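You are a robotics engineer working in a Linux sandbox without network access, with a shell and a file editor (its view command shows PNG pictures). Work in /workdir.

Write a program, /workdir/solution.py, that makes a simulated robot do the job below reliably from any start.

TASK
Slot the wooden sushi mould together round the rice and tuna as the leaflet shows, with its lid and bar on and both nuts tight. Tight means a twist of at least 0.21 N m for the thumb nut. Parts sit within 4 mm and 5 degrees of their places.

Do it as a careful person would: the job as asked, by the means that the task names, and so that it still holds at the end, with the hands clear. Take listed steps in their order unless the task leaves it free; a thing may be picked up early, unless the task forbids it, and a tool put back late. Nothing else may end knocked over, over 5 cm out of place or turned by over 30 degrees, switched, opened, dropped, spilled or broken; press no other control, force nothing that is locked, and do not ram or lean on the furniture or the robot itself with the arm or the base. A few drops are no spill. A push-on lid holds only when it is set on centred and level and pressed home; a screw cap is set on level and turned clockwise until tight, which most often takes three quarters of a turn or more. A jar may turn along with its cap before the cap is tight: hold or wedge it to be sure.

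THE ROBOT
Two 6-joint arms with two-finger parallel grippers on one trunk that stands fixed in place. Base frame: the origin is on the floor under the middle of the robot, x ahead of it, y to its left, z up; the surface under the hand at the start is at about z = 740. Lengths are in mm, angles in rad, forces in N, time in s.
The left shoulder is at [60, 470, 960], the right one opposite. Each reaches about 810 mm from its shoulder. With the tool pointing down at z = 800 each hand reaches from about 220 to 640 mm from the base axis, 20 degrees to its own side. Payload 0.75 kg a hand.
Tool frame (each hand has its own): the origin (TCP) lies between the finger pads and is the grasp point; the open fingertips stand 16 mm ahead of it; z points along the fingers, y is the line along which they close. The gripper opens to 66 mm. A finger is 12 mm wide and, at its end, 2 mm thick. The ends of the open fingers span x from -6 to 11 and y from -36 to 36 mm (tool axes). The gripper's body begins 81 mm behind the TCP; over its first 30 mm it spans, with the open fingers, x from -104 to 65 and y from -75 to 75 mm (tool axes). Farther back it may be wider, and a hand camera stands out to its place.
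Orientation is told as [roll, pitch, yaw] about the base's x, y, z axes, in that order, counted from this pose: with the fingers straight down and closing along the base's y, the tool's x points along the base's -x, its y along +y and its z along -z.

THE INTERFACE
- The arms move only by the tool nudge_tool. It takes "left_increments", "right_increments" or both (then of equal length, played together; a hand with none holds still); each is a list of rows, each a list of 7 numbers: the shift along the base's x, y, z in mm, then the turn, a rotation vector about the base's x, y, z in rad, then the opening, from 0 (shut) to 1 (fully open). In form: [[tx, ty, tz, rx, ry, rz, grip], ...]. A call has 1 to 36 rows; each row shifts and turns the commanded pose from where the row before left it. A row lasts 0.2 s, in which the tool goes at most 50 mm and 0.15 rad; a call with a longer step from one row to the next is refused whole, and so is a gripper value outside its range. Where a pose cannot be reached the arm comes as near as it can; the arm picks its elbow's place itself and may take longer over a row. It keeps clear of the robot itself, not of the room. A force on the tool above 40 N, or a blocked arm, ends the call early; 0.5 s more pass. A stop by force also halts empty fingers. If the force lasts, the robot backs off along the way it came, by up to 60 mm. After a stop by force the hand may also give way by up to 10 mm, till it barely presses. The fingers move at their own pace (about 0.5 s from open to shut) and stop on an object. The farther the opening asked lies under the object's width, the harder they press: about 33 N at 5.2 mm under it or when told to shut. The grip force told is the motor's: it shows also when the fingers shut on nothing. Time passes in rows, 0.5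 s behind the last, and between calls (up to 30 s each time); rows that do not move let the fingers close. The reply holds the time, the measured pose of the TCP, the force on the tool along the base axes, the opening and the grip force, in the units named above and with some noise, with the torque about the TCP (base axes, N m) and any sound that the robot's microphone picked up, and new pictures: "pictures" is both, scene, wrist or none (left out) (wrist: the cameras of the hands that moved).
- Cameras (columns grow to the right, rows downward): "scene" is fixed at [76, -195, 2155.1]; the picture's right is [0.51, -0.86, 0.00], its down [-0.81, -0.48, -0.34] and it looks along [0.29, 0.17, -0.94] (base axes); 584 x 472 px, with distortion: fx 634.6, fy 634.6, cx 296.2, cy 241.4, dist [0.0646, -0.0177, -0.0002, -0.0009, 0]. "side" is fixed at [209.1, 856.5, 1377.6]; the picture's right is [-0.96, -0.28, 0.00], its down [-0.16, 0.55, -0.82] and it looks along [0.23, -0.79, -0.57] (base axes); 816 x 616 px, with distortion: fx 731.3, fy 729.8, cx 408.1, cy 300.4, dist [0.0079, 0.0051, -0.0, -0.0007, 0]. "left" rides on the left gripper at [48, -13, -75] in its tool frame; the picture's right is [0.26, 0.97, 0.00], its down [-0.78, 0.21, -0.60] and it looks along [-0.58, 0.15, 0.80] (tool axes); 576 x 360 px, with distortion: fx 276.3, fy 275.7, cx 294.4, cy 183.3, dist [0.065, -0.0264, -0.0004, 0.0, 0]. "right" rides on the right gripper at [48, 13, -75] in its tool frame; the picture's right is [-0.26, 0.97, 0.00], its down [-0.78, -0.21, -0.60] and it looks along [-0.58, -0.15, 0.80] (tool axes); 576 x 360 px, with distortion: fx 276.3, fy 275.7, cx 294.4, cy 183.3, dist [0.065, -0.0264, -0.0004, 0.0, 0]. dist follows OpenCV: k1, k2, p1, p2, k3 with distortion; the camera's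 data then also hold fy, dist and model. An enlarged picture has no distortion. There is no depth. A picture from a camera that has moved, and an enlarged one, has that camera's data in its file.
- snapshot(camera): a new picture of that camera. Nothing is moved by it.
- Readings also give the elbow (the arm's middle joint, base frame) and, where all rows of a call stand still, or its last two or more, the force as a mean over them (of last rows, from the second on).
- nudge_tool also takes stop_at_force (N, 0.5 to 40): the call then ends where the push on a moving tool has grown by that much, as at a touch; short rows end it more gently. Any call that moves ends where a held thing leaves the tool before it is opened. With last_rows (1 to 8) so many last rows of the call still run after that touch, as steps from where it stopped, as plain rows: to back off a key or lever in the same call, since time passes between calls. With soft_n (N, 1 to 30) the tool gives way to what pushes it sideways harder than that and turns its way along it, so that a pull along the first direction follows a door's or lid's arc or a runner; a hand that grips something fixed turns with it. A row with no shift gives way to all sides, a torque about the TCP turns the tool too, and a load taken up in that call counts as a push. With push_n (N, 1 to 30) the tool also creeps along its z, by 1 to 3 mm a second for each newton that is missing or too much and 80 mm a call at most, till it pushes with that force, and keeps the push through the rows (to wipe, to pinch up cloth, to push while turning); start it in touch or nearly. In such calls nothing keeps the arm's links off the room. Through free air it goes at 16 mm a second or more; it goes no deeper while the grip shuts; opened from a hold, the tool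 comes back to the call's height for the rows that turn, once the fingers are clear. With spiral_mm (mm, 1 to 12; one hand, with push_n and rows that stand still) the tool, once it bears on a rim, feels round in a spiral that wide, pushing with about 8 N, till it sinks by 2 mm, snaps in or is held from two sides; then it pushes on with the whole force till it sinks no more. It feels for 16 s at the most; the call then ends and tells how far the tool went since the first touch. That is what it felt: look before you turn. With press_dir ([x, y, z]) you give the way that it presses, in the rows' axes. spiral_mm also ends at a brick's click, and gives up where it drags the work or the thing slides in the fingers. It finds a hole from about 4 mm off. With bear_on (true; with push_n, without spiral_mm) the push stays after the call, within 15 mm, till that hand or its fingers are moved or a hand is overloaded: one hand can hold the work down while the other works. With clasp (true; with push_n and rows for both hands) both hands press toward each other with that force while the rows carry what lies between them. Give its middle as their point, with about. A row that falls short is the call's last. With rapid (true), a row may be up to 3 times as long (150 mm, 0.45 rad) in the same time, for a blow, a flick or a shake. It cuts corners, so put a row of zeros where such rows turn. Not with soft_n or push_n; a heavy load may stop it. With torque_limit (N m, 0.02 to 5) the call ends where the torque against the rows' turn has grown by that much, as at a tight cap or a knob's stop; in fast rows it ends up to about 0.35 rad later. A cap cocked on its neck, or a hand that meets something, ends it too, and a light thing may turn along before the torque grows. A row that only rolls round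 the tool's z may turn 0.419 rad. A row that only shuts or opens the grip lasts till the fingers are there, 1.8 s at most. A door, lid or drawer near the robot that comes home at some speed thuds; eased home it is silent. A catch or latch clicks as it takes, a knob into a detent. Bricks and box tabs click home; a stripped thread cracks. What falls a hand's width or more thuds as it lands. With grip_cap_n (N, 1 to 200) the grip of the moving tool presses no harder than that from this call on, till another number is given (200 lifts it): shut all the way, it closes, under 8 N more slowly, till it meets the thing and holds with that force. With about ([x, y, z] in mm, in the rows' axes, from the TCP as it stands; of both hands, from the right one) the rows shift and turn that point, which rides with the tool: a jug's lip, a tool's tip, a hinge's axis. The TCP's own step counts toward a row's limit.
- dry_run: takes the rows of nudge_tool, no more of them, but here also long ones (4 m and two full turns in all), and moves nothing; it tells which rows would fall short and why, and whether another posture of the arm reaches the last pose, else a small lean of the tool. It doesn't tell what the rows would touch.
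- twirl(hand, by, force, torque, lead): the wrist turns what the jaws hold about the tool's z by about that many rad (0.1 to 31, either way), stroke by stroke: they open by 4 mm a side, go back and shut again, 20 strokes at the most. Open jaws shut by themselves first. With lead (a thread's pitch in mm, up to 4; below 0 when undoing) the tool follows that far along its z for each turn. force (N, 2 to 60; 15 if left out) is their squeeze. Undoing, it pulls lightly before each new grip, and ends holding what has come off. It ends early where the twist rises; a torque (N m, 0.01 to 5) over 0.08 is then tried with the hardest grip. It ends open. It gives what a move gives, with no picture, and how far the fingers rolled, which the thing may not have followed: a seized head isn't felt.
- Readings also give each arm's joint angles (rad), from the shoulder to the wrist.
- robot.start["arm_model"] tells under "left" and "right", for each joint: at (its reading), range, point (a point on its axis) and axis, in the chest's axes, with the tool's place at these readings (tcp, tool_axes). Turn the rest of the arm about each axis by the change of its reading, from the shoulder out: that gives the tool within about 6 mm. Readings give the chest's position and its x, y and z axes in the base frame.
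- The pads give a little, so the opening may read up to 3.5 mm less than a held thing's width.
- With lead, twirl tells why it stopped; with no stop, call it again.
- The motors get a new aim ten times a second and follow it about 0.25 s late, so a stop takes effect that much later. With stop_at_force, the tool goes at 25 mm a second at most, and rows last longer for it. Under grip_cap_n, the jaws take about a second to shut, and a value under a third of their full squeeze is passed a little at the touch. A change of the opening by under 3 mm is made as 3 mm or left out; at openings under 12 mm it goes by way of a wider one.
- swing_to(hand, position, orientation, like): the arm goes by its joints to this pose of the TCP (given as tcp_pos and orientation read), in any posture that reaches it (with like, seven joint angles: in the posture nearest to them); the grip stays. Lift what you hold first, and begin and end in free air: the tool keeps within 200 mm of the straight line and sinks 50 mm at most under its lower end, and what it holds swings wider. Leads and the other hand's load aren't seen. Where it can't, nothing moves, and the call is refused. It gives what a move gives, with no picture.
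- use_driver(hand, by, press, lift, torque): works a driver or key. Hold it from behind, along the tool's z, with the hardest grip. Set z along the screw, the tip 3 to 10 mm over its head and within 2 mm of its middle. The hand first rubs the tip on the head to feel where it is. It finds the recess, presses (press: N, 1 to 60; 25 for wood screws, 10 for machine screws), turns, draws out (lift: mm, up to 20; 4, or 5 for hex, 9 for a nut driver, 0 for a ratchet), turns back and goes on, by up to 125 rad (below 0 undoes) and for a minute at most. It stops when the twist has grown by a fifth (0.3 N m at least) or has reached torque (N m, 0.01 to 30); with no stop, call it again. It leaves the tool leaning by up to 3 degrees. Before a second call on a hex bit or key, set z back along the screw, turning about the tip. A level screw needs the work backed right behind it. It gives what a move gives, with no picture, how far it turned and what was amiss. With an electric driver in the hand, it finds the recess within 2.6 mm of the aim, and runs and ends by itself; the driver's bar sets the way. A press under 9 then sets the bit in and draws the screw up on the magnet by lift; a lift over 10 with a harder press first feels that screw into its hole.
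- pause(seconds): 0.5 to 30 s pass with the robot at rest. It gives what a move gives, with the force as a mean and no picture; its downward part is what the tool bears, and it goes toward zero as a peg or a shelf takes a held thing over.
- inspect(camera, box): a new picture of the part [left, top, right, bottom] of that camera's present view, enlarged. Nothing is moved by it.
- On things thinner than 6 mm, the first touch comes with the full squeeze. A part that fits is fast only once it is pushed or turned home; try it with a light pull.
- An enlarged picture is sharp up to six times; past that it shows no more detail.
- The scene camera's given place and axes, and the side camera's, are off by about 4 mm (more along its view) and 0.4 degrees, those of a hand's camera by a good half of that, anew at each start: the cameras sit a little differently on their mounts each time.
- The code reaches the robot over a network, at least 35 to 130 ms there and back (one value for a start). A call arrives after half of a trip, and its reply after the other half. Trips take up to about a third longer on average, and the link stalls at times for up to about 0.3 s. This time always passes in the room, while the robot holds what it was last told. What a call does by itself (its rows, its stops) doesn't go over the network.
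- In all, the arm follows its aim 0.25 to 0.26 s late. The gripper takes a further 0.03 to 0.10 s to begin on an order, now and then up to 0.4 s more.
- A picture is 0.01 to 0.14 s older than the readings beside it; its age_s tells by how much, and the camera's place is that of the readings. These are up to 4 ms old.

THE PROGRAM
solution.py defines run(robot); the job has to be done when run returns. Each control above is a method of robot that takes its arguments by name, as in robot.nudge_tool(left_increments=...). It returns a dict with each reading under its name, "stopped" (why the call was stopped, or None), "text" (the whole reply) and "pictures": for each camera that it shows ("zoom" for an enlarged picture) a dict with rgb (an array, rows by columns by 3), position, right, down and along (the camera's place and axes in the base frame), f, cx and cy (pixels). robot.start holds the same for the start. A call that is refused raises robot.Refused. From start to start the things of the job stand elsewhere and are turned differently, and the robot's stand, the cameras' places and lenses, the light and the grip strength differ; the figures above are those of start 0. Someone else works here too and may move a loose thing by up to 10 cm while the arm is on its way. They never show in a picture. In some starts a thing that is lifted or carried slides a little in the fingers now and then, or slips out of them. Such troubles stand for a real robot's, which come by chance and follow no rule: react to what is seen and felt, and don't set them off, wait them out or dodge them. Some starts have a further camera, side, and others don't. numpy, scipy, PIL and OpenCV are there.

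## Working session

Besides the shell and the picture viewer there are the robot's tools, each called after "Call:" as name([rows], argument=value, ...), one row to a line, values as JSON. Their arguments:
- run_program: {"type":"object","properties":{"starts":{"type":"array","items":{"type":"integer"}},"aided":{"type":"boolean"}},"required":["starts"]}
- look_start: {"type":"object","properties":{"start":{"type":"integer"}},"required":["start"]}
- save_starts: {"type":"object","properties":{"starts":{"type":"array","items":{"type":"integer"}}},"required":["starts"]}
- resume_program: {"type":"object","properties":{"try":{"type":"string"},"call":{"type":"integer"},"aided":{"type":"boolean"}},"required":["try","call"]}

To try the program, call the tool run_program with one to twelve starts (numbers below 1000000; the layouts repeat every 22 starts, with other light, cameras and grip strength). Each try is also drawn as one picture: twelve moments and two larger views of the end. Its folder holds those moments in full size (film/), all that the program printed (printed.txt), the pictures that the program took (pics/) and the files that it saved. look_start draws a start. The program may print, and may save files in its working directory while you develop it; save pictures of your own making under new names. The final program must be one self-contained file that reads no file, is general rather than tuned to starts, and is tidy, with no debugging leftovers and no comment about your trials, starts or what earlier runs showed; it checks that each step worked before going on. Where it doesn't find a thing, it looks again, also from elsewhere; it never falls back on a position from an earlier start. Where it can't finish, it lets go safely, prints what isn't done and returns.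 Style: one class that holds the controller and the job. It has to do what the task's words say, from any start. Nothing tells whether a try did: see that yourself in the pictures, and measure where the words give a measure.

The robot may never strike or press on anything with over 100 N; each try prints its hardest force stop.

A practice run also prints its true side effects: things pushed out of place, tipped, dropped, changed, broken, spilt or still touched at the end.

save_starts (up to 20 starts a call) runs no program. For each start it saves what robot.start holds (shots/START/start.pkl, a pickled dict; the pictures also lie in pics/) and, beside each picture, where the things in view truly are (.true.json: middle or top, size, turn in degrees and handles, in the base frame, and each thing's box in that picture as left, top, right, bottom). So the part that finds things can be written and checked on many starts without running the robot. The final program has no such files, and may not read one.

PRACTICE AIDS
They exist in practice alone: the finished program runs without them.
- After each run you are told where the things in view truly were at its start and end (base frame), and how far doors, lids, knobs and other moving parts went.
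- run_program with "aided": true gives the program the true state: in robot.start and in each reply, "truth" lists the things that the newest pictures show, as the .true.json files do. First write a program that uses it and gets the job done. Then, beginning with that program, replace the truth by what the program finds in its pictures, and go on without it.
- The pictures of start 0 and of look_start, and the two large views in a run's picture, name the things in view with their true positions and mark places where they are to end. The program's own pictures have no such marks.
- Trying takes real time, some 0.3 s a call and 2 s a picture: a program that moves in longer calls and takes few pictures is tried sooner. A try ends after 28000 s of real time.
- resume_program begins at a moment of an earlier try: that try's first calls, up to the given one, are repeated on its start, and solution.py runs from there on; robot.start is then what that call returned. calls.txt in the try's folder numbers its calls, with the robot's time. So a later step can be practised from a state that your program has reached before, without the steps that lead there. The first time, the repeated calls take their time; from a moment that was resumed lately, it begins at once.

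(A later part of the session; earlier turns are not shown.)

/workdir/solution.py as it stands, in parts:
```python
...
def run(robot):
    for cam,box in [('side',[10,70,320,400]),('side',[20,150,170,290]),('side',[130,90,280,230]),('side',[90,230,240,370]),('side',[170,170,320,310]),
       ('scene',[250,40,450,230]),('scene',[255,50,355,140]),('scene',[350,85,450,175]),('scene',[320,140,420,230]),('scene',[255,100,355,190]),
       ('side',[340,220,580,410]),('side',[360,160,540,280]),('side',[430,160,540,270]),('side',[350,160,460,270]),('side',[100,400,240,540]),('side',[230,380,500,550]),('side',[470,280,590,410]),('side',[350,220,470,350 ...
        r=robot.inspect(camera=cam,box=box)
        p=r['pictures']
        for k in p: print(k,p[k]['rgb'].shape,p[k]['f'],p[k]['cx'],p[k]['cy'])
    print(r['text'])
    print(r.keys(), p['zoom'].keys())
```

View /workdir/runs/004_start0/pics/001_zoom.png

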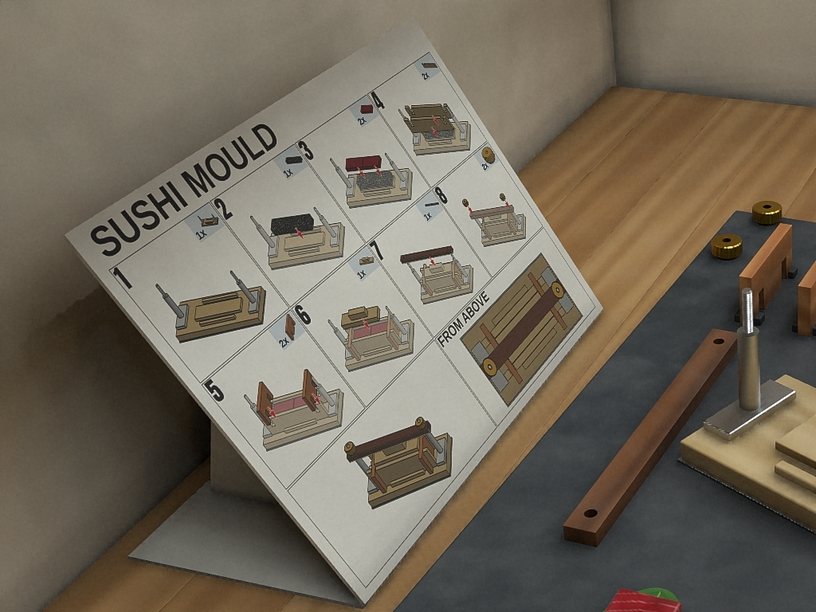

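View /workdir/runs/004_start0/pics/006_zoom.png

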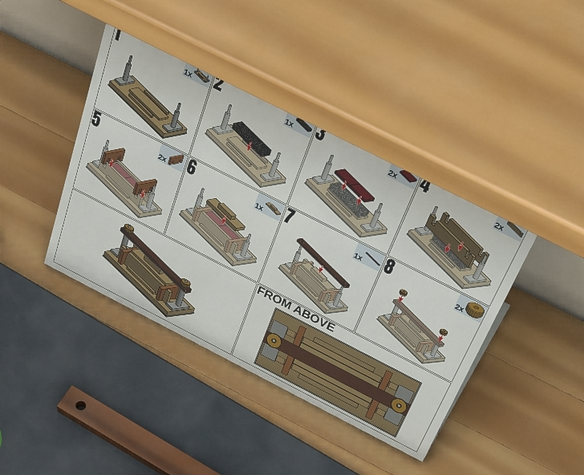

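View /workdir/runs/004_start0/pics/011_zoom.png

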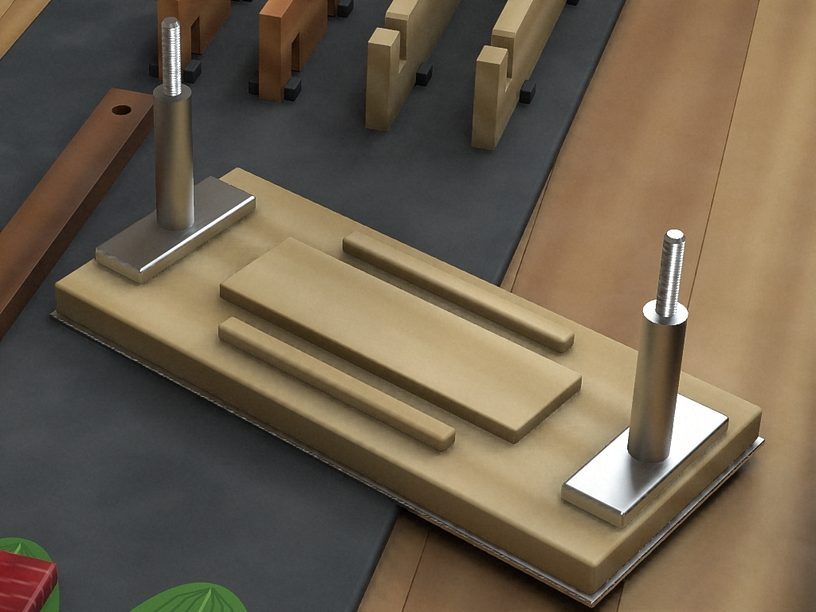

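View /workdir/runs/004_start0/pics/012_zoom.png

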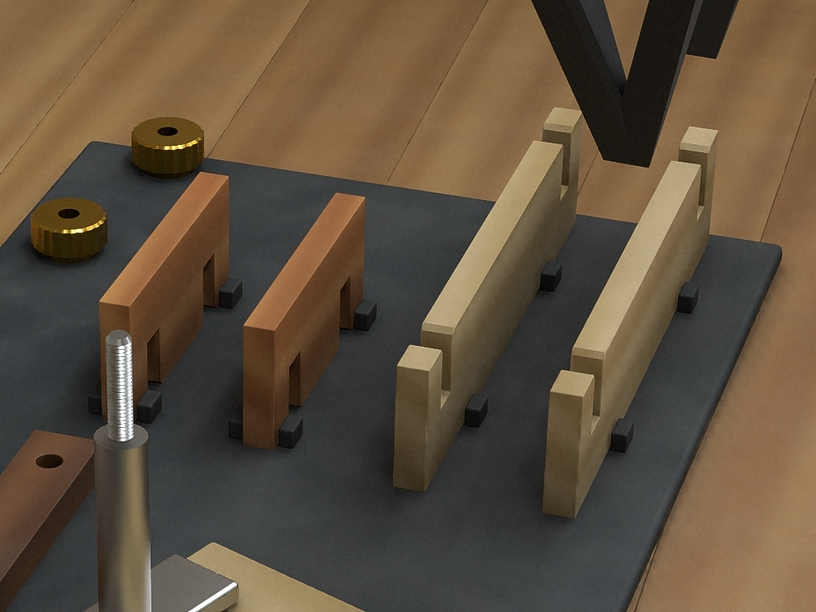

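View /workdir/runs/004_start0/film.png

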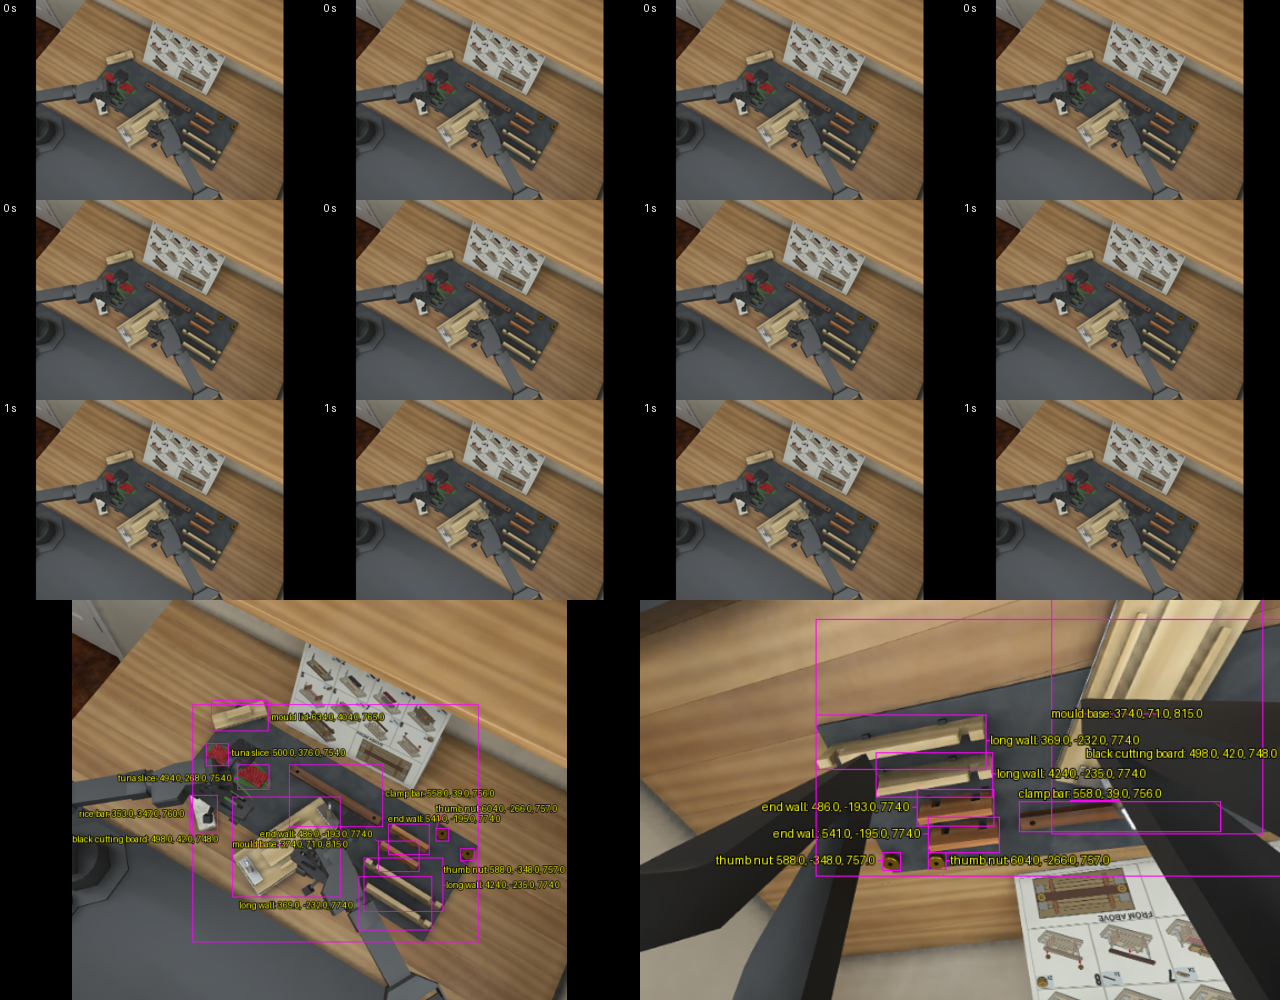

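```bash
cd /workdir; python3 - <<'E'
import cv2, numpy as np
d='runs/004_start0/pics/'
def g(i): return cv2.imread(d+f'{i:03d}_zoom.png')
cv2.imwrite('/tmp/a.png',np.vstack([np.hstack([g(2),g(3)]),np.hstack([g(4),g(5)])]))
cv2.imwrite('/tmp/b.png',np.vstack([np.hstack([g(15),g(16)]),np.hstack([g(17),g(18)])]))
cv2.imwrite('/tmp/c.png',cv2.resize(np.vstack([np.hstack([g(7),g(8)]),np.hstack([g(10),g(9)])]),None,fx=1.3,fy=1.3,interpolation=cv2.INTER_CUBIC))
E
```

```text
(no output)
```

View /tmp/a.png

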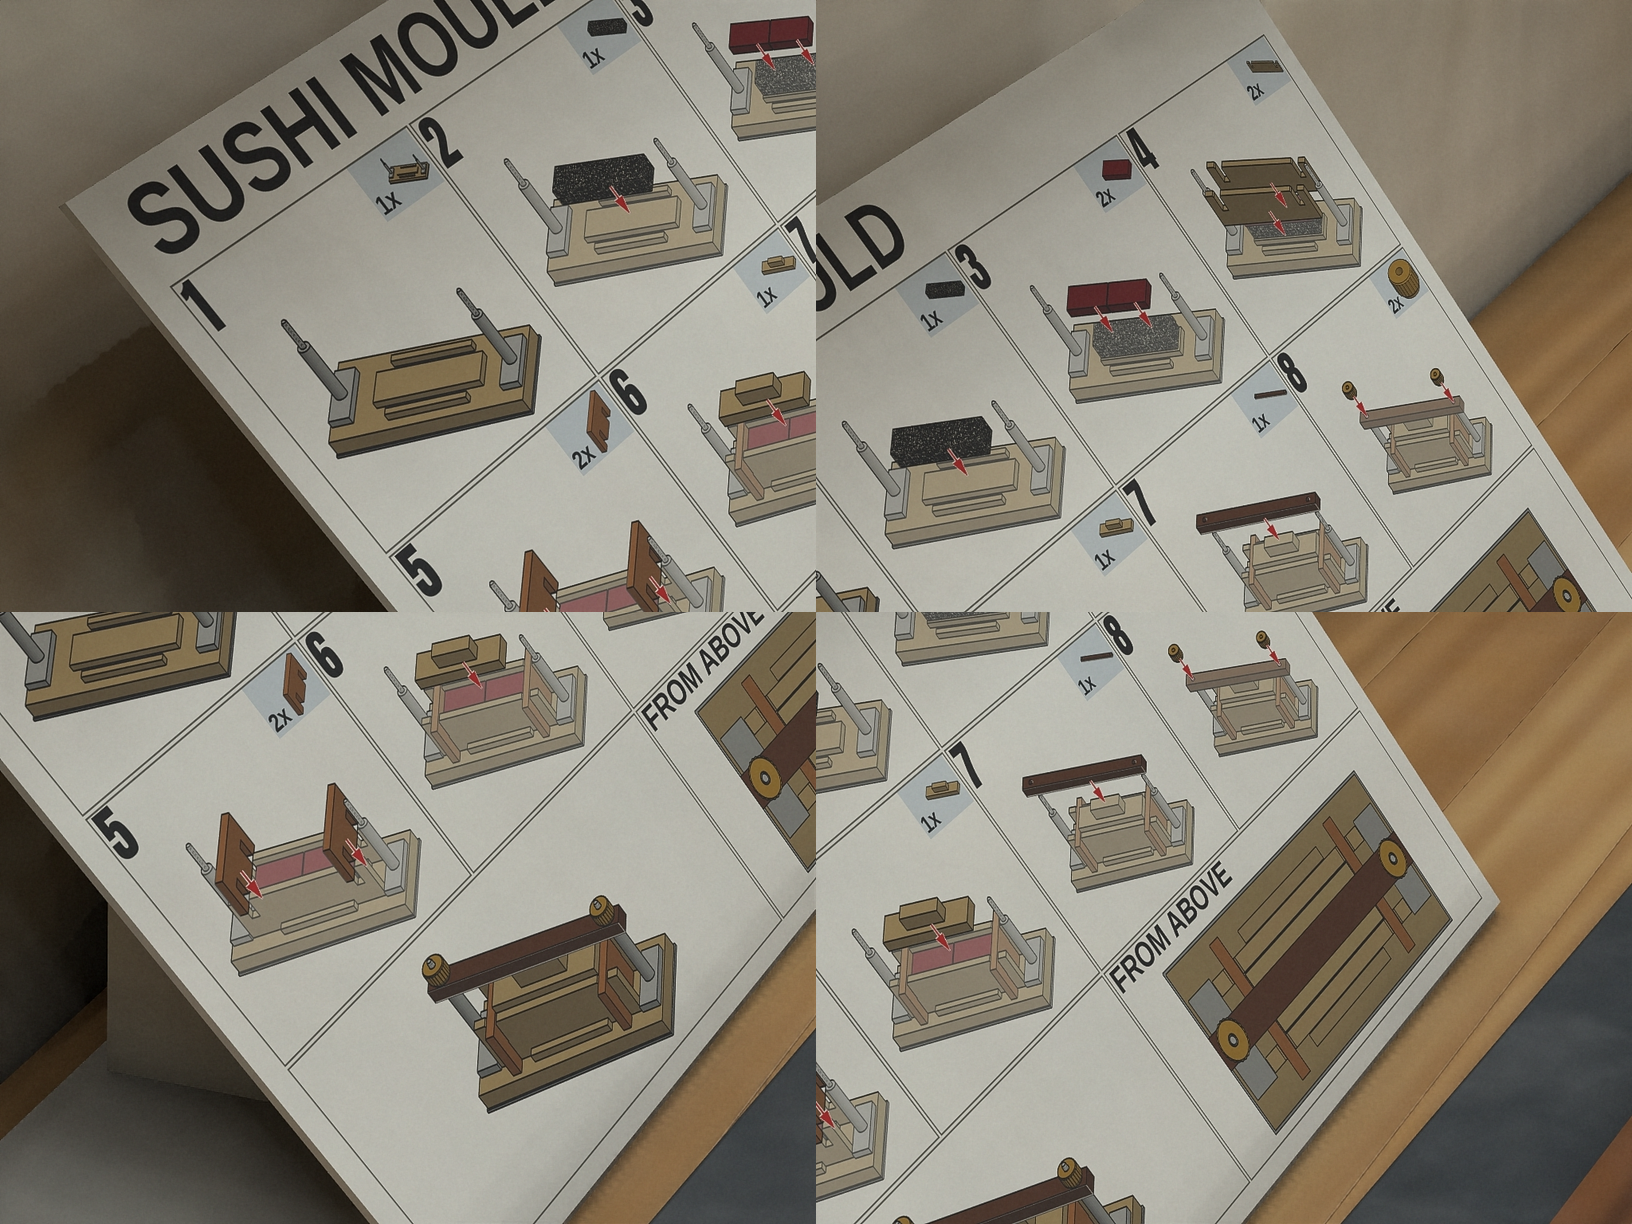

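View /tmp/b.png

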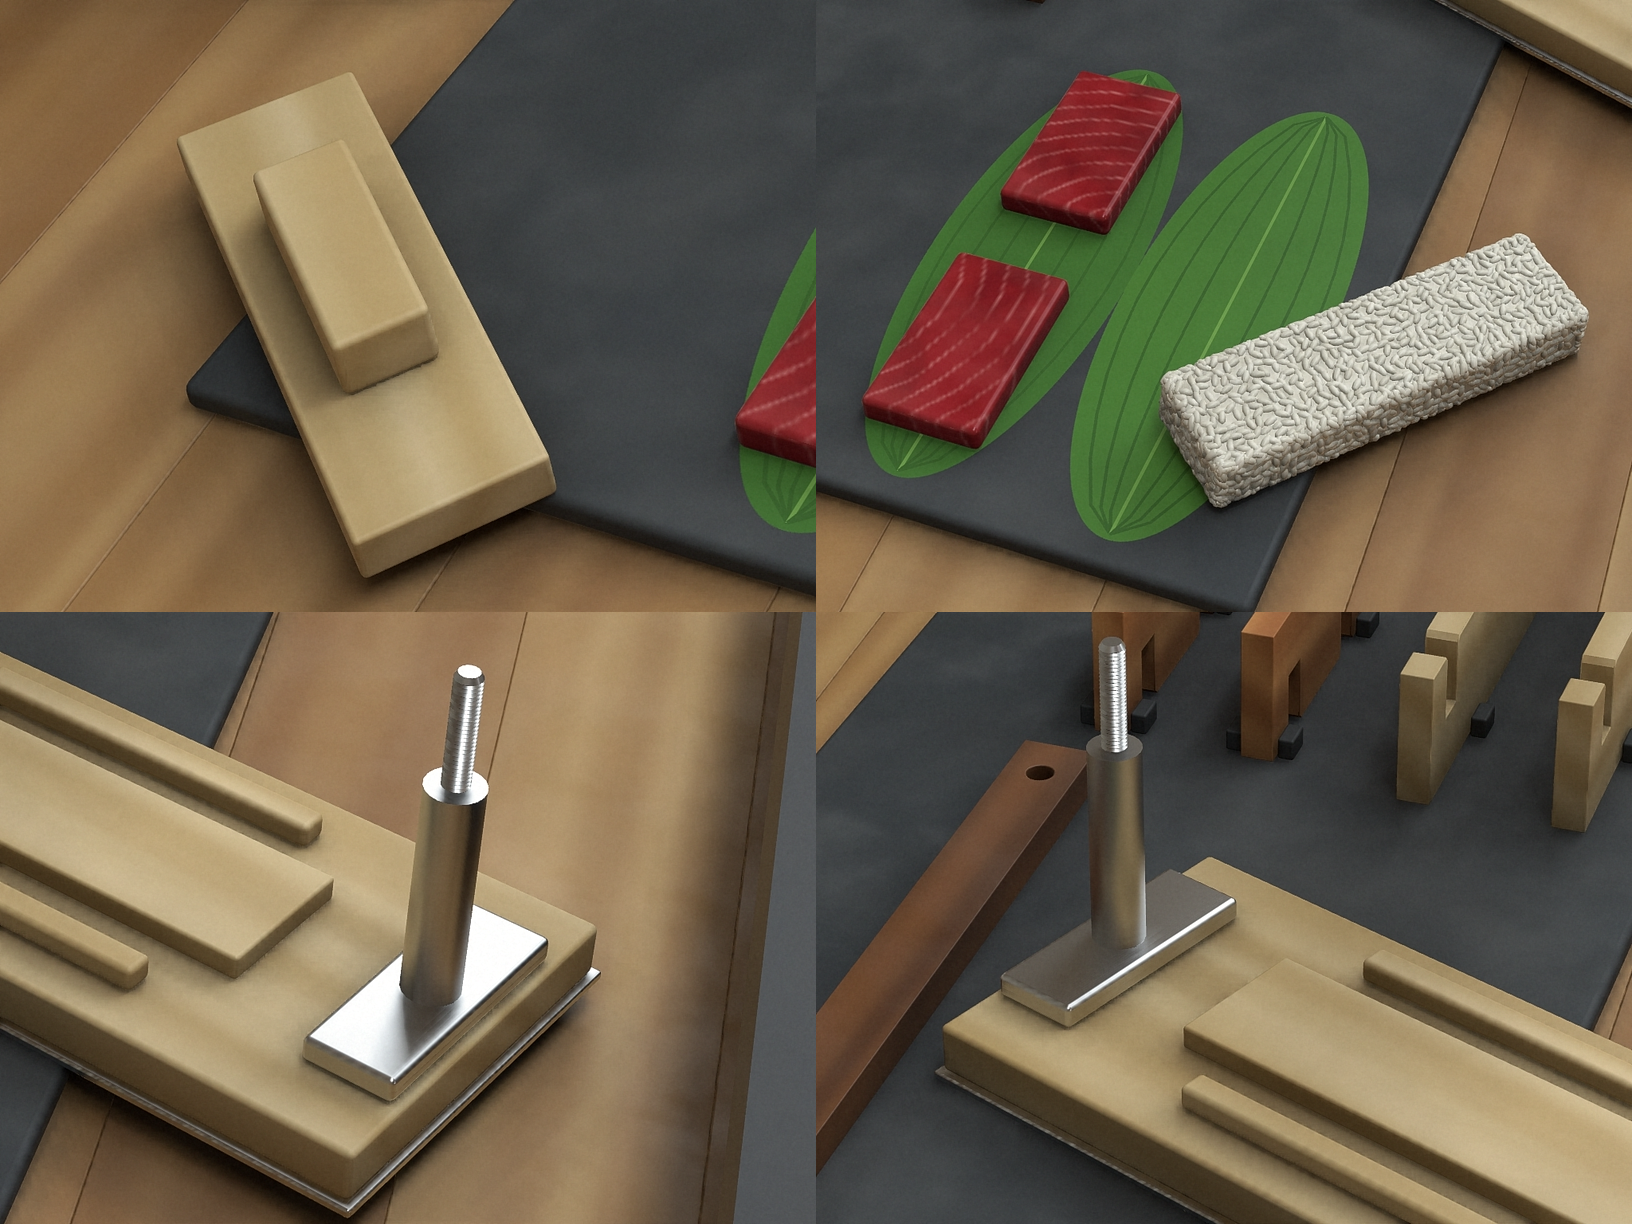

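View /tmp/c.png

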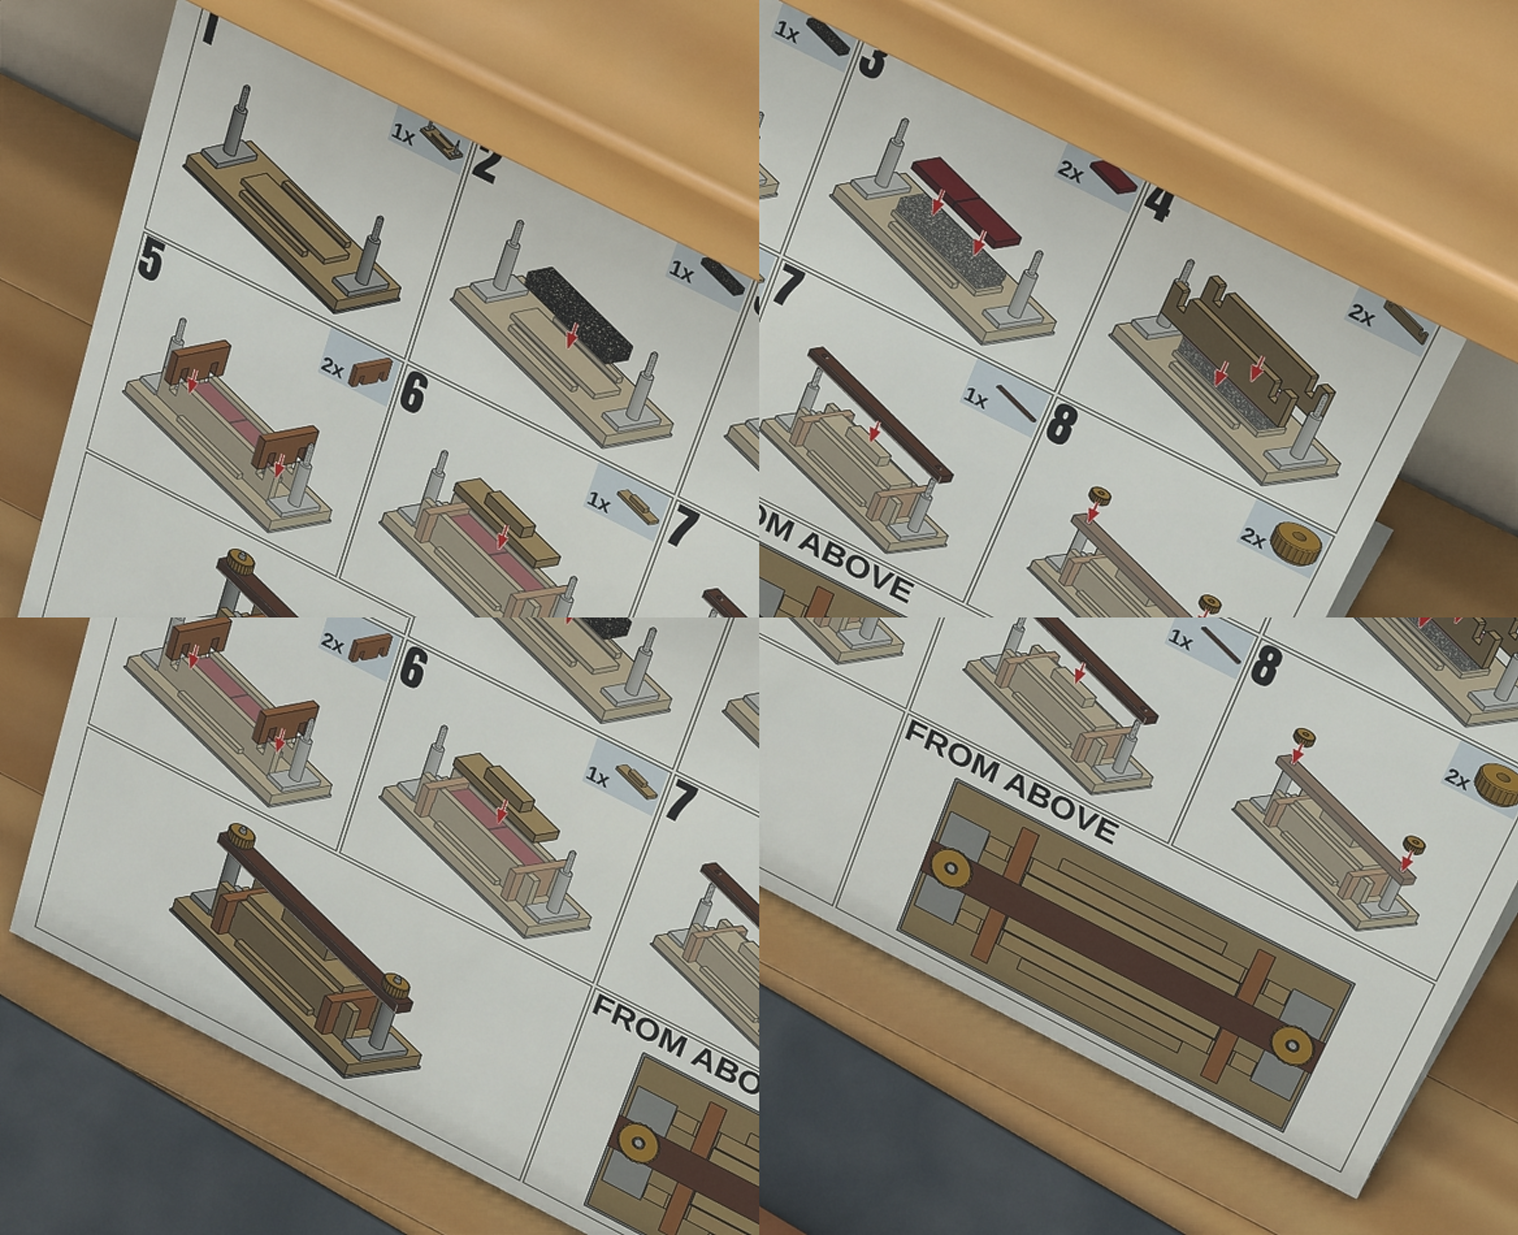

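```bash
cd /workdir; python3 - <<'E'
import cv2, numpy as np, pickle
for k,rng in enumerate([range(0,12),range(12,24)]):
    ims=[]
    for s in rng:
        d=pickle.load(open(f'shots/{s}/start.pkl','rb'))
        im=d['pictures']['scene']['rgb'][:,:,::-1].copy()
        im=cv2.resize(im,(500,404)); cv2.putText(im,str(s),(5,20),0,0.7,(0,255,255),2)
        ims.append(im)
    cv2.imwrite(f'/tmp/s{k}.png',np.vstack([np.hstack(ims[i:i+4]) for i in range(0,12,4)]))
for s in range(40):
    d=pickle.load(open(f'shots/{s}/start.pkl','rb'))
    p=d['pictures']
    print(s,list(p),p['scene']['position'],p['scene']['rgb'].shape,p['scene']['f'],p['left']['rgb'].shape,p['left']['f'],p['side']['position'] if 'side' in p else '',d['left_tcp_pos'],d['chest position'],d['arm_model']['left']['point'][1])
E
```

```text
0 ['scene', 'right', 'left', 'side'] [  76.  -195.  2155.1] (472, 584, 3) 634.6 (360, 576, 3) 276.3 [ 209.1  856.5 1377.6] [305.5, 178.7, 1069.9] [0.1, -0.1, 960.0] [60.0, 470.0, 0.0]
1 ['scene', 'right', 'left', 'side'] [ 392.1 -123.8 1872.9] (472, 584, 3) 486.8 (360, 576, 3) 276.3 [  25.2  744.1 1928.6] [352.6, 223.7, 1041.7] [0.1, 0.1, 959.7] [60.0, 470.0, 0.0]
2 ['scene', 'right', 'left', 'side'] [ 106.4   -7.  2166. ] (472, 584, 3) 634.6 (360, 576, 3) 276.3 [ -58.8  679.6 1918.6] [334.8, 112.1, 1021.1] [-0.1, -0.1, 959.9] [60.0, 470.0, 0.0]
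3 ['scene', 'right', 'left', 'side'] [ 190.2   23.3 1903.3] (472, 584, 3) 571.7 (360, 576, 3) 276.3 [   5.5 -491.5 1628.7] [436.9, 320.3, 1016.8] [-0.0, 0.2, 960.1] [60.0, 470.0, 0.0]
4 ['scene', 'right', 'left', 'side'] [ 241.9  251.6 1844.4] (472, 584, 3) 554.2 (360, 576, 3) 276.3 [  90.5 -402.1 1666.5] [335.1, 249.3, 1050.3] [0.0, -0.1, 960.0] [60.0, 470.0, 0.0]
5 ['scene', 'right', 'left', 'side'] [ 235.7  236.8 1784.4] (472, 584, 3) 486.2 (360, 576, 3) 276.3 [ 168.6 -628.6 1466.2] [367.8, 196.6, 1000.2] [-0.1, -0.0, 959.9] [60.0, 470.0, 0.0]
6 ['scene', 'right', 'left', 'side'] [ 255.9  -88.  1817. ] (472, 584, 3) 565.8 (360, 576, 3) 276.3 [ 206.4  898.9 1410.8] [330.5, 256.0, 1089.4] [0.0, -0.1, 959.8] [60.0, 470.0, 0.0]
7 ['scene', 'right', 'left', 'side'] [ 449.3 -373.4 1801.8] (472, 584, 3) 465.2 (360, 576, 3) 276.3 [ 163.7  738.6 1436.4] [327.2, 133.8, 1052.8] [-0.1, 0.0, 960.0] [60.0, 470.0, 0.0]
8 ['scene', 'right', 'left', 'side'] [ 232.4 -251.9 1829.9] (472, 584, 3) 563.5 (360, 576, 3) 276.3 [ 236.9  579.7 1698.3] [317.9, 154.1, 1056.2] [0.1, 0.2, 960.0] [60.0, 470.0, 0.0]
9 ['scene', 'right', 'left', 'side'] [ 415.2 -174.5 1832.9] (472, 584, 3) 468.6 (360, 576, 3) 276.3 [-240.4  637.9 1857.6] [301.1, 186.3, 1077.9] [0.0, -0.0, 960.0] [60.0, 470.0, 0.0]
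10 ['scene', 'right', 'left', 'side'] [ 186.7  -80.4 1807.3] (472, 584, 3) 576.1 (360, 576, 3) 276.3 [ 169.   951.1 1374.8] [426.5, 326.3, 1026.5] [-0.1, -0.1, 960.0] [60.0, 470.0, 0.0]
11 ['scene', 'right', 'left', 'side'] [ 196.7  143.5 1831.8] (472, 584, 3) 586.4 (360, 576, 3) 276.3 [ 121.5  723.1 1497.9] [304.4, 180.8, 1074.1] [-0.1, -0.0, 960.1] [60.0, 470.0, 0.0]
12 ['scene', 'right', 'left', 'side'] [ 5.0000e-01 -1.5450e+02  2.1613e+03] (472, 584, 3) 634.6 (360, 576, 3) 276.3 [ 461.8  652.3 1700.5] [329.8, 256.9, 1078.9] [-0.0, 0.0, 959.9] [60.0, 470.0, 0.0]
13 ['scene', 'right', 'left', 'side'] [ 226.3 -224.9 1795. ] (472, 584, 3) 558.4 (360, 576, 3) 276.3 [ 352.   731.7 1465.9] [319.3, 151.6, 1061.7] [0.1, 0.0, 959.9] [60.0, 470.0, 0.0]
14 ['scene', 'right', 'left', 'side'] [ 248.1  -48.  1824.8] (472, 584, 3) 589.4 (360, 576, 3) 276.3 [ 143.7  554.9 1674. ] [422.2, 328.6, 995.6] [-0.0, -0.1, 960.1] [60.0, 470.0, 0.0]
15 ['scene', 'right', 'left', 'side'] [ 267.2  184.9 1801.6] (472, 584, 3) 591.7 (360, 576, 3) 276.3 [-181.4  992.5 2125.3] [364.6, 201.9, 1035.8] [-0.1, 0.1, 960.2] [60.0, 470.0, 0.0]
16 ['scene', 'right', 'left', 'side'] [  92.9   14.  2173.9] (472, 584, 3) 634.6 (360, 576, 3) 276.3 [ 159.   792.6 1467.7] [310.1, 170.6, 1075.4] [-0.1, -0.1, 959.9] [60.0, 470.0, 0.0]
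17 ['scene', 'right', 'left', 'side'] [  91.2  108.4 2217.4] (472, 584, 3) 634.6 (360, 576, 3) 276.3 [ -58.8 1055.2 1748.9] [305.7, 178.1, 1064.7] [0.1, -0.1, 960.0] [60.0, 470.0, 0.0]
18 ['scene', 'right', 'left', 'side'] [ 243.6 -215.2 1778.3] (472, 584, 3) 544.3 (360, 576, 3) 276.3 [ 370.1  805.1 1498.6] [371.8, 189.2, 1018.6] [-0.0, -0.1, 960.0] [60.0, 470.0, 0.0]
19 ['scene', 'right', 'left', 'side'] [ 196.8  361.  1807.6] (472, 584, 3) 543.0 (360, 576, 3) 276.3 [ 501.  -535.4 1637.3] [360.8, 209.7, 1014.3] [-0.2, -0.1, 960.2] [60.0, 470.0, 0.0]
20 ['scene', 'right', 'left', 'side'] [ 219.7  370.9 1805.8] (472, 584, 3) 451.2 (360, 576, 3) 276.3 [ 246.8 -413.1 1677.2] [338.1, 245.3, 1075.0] [-0.1, 0.2, 959.9] [60.0, 470.0, 0.0]
21 ['scene', 'right', 'left', 'side'] [ 199.8  303.8 1842.8] (472, 584, 3) 608.0 (360, 576, 3) 276.3 [ 539.5  837.3 1553.8] [367.5, 198.3, 995.5] [0.1, -0.1, 960.1] [60.0, 470.0, 0.0]
22 ['scene', 'right', 'left', 'side'] [ 403.   138.6 1871.7] (472, 584, 3) 425.8 (360, 576, 3) 276.3 [  10.4 -522.  1559.5] [321.8, 146.3, 1030.1] [-0.2, -0.2, 960.0] [60.0, 470.0, 0.0]
23 ['scene', 'right', 'left', 'side'] [ 254.6 -226.2 1841.7] (472, 584, 3) 581.4 (360, 576, 3) 276.3 [ 120.   749.  1442.9] [384.7, 244.7, 1032.3] [0.2, -0.2, 960.1] [60.0, 470.0, 0.0]
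24 ['scene', 'right', 'left', 'side'] [ 149.8  279.2 1779.9] (472, 584, 3) 557.2 (360, 576, 3) 276.3 [ 310.2  826.8 1385.8] [336.0, 108.2, 1004.7] [-0.1, -0.1, 960.1] [60.0, 470.0, 0.0]
25 ['scene', 'right', 'left', 'side'] [ 197.3 -237.5 1845.4] (472, 584, 3) 608.0 (360, 576, 3) 276.3 [-131.3  723.2 2009.4] [348.3, 297.0, 1027.9] [-0.0, -0.2, 959.9] [60.0, 470.0, 0.0]
26 ['scene', 'right', 'left', 'side'] [ 207.4  397.3 1801.6] (472, 584, 3) 499.3 (360, 576, 3) 276.3 [  33.6 -572.8 1972.5] [314.9, 160.2, 1058.4] [-0.2, 0.1, 960.0] [60.0, 470.0, 0.0]
27 ['scene', 'right', 'left', 'side'] [ 228.8  272.8 1773.6] (472, 584, 3) 474.4 (360, 576, 3) 276.3 [ 289.  -645.5 1490.9] [304.5, 180.4, 1071.3] [-0.2, 0.1, 959.9] [60.0, 470.0, 0.0]
28 ['scene', 'right', 'left', 'side'] [ 175.8 -135.6 1783.2] (472, 584, 3) 583.0 (360, 576, 3) 276.3 [ 435.2  871.9 1490.7] [377.6, 281.1, 1077.9] [0.0, -0.0, 960.1] [60.0, 470.0, 0.0]
29 ['scene', 'right', 'left', 'side'] [ 209.   293.6 1794.6] (472, 584, 3) 503.8 (360, 576, 3) 276.3 [-131.9 -561.1 1950.8] [318.0, 154.5, 1025.2] [-0.1, 0.1, 959.8] [60.0, 470.0, 0.0]
30 ['scene', 'right', 'left', 'side'] [ 370.1  161.  1882.8] (472, 584, 3) 463.7 (360, 576, 3) 276.3 [  77.1  701.7 1525.9] [305.0, 179.0, 1093.2] [-0.0, 0.1, 959.9] [60.0, 470.0, 0.0]
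31 ['scene', 'right', 'left', 'side'] [ 234.9  -76.1 1836.4] (472, 584, 3) 565.5 (360, 576, 3) 276.3 [ 165.6  581.1 1640.6] [389.3, 218.0, 996.5] [0.0, 0.1, 959.9] [60.0, 470.0, 0.0]
32 ['scene', 'right', 'left', 'side'] [ 244.   125.6 1851.6] (472, 584, 3) 560.6 (360, 576, 3) 276.3 [ -21.  1210.5 1541. ] [330.8, 255.5, 1061.5] [0.1, 0.0, 960.1] [60.0, 470.0, 0.0]
33 ['scene', 'right', 'left', 'side'] [ 247.   -20.2 1845.1] (472, 584, 3) 553.3 (360, 576, 3) 276.3 [ 415.7  708.8 1575.3] [317.0, 156.9, 1037.4] [0.1, 0.0, 959.8] [60.0, 470.0, 0.0]
34 ['scene', 'right', 'left', 'side'] [ 180.8  110.6 1868.9] (472, 584, 3) 531.1 (360, 576, 3) 276.3 [-130.4  688.8 1964.9] [360.5, 210.7, 1034.3] [-0.1, -0.2, 960.0] [60.0, 470.0, 0.0]
35 ['scene', 'right', 'left', 'side'] [ 383.1  -59.6 1843.7] (472, 584, 3) 520.6 (360, 576, 3) 276.3 [-108.   966.2 1530.6] [366.2, 200.3, 1031.2] [-0.2, -0.0, 959.9] [60.0, 470.0, 0.0]
36 ['scene', 'right', 'left', 'side'] [ 294.4 -165.4 1807.4] (472, 584, 3) 542.5 (360, 576, 3) 276.3 [ 284.9  855.5 1428.4] [342.5, 282.1, 1090.2] [0.1, -0.0, 959.8] [60.0, 470.0, 0.0]
37 ['scene', 'right', 'left', 'side'] [ 181.6 -126.1 1933.4] (472, 584, 3) 634.6 (360, 576, 3) 276.3 [ 498.5  713.8 1570.2] [367.2, 197.3, 1030.0] [-0.1, -0.1, 959.9] [60.0, 470.0, 0.0]
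38 ['scene', 'right', 'left', 'side'] [ 247.1  297.9 1821.7] (472, 584, 3) 553.7 (360, 576, 3) 276.3 [-445.   911.2 2117.1] [354.9, 220.2, 1010.7] [0.1, 0.0, 960.0] [60.0, 470.0, 0.0]
39 ['scene', 'right', 'left', 'side'] [ 219.1  241.4 1880.5] (472, 584, 3) 586.6 (360, 576, 3) 276.3 [ 126.5  907.3 1437.1] [364.2, 204.3, 1037.0] [0.1, -0.2, 960.0] [60.0, 470.0, 0.0]
```

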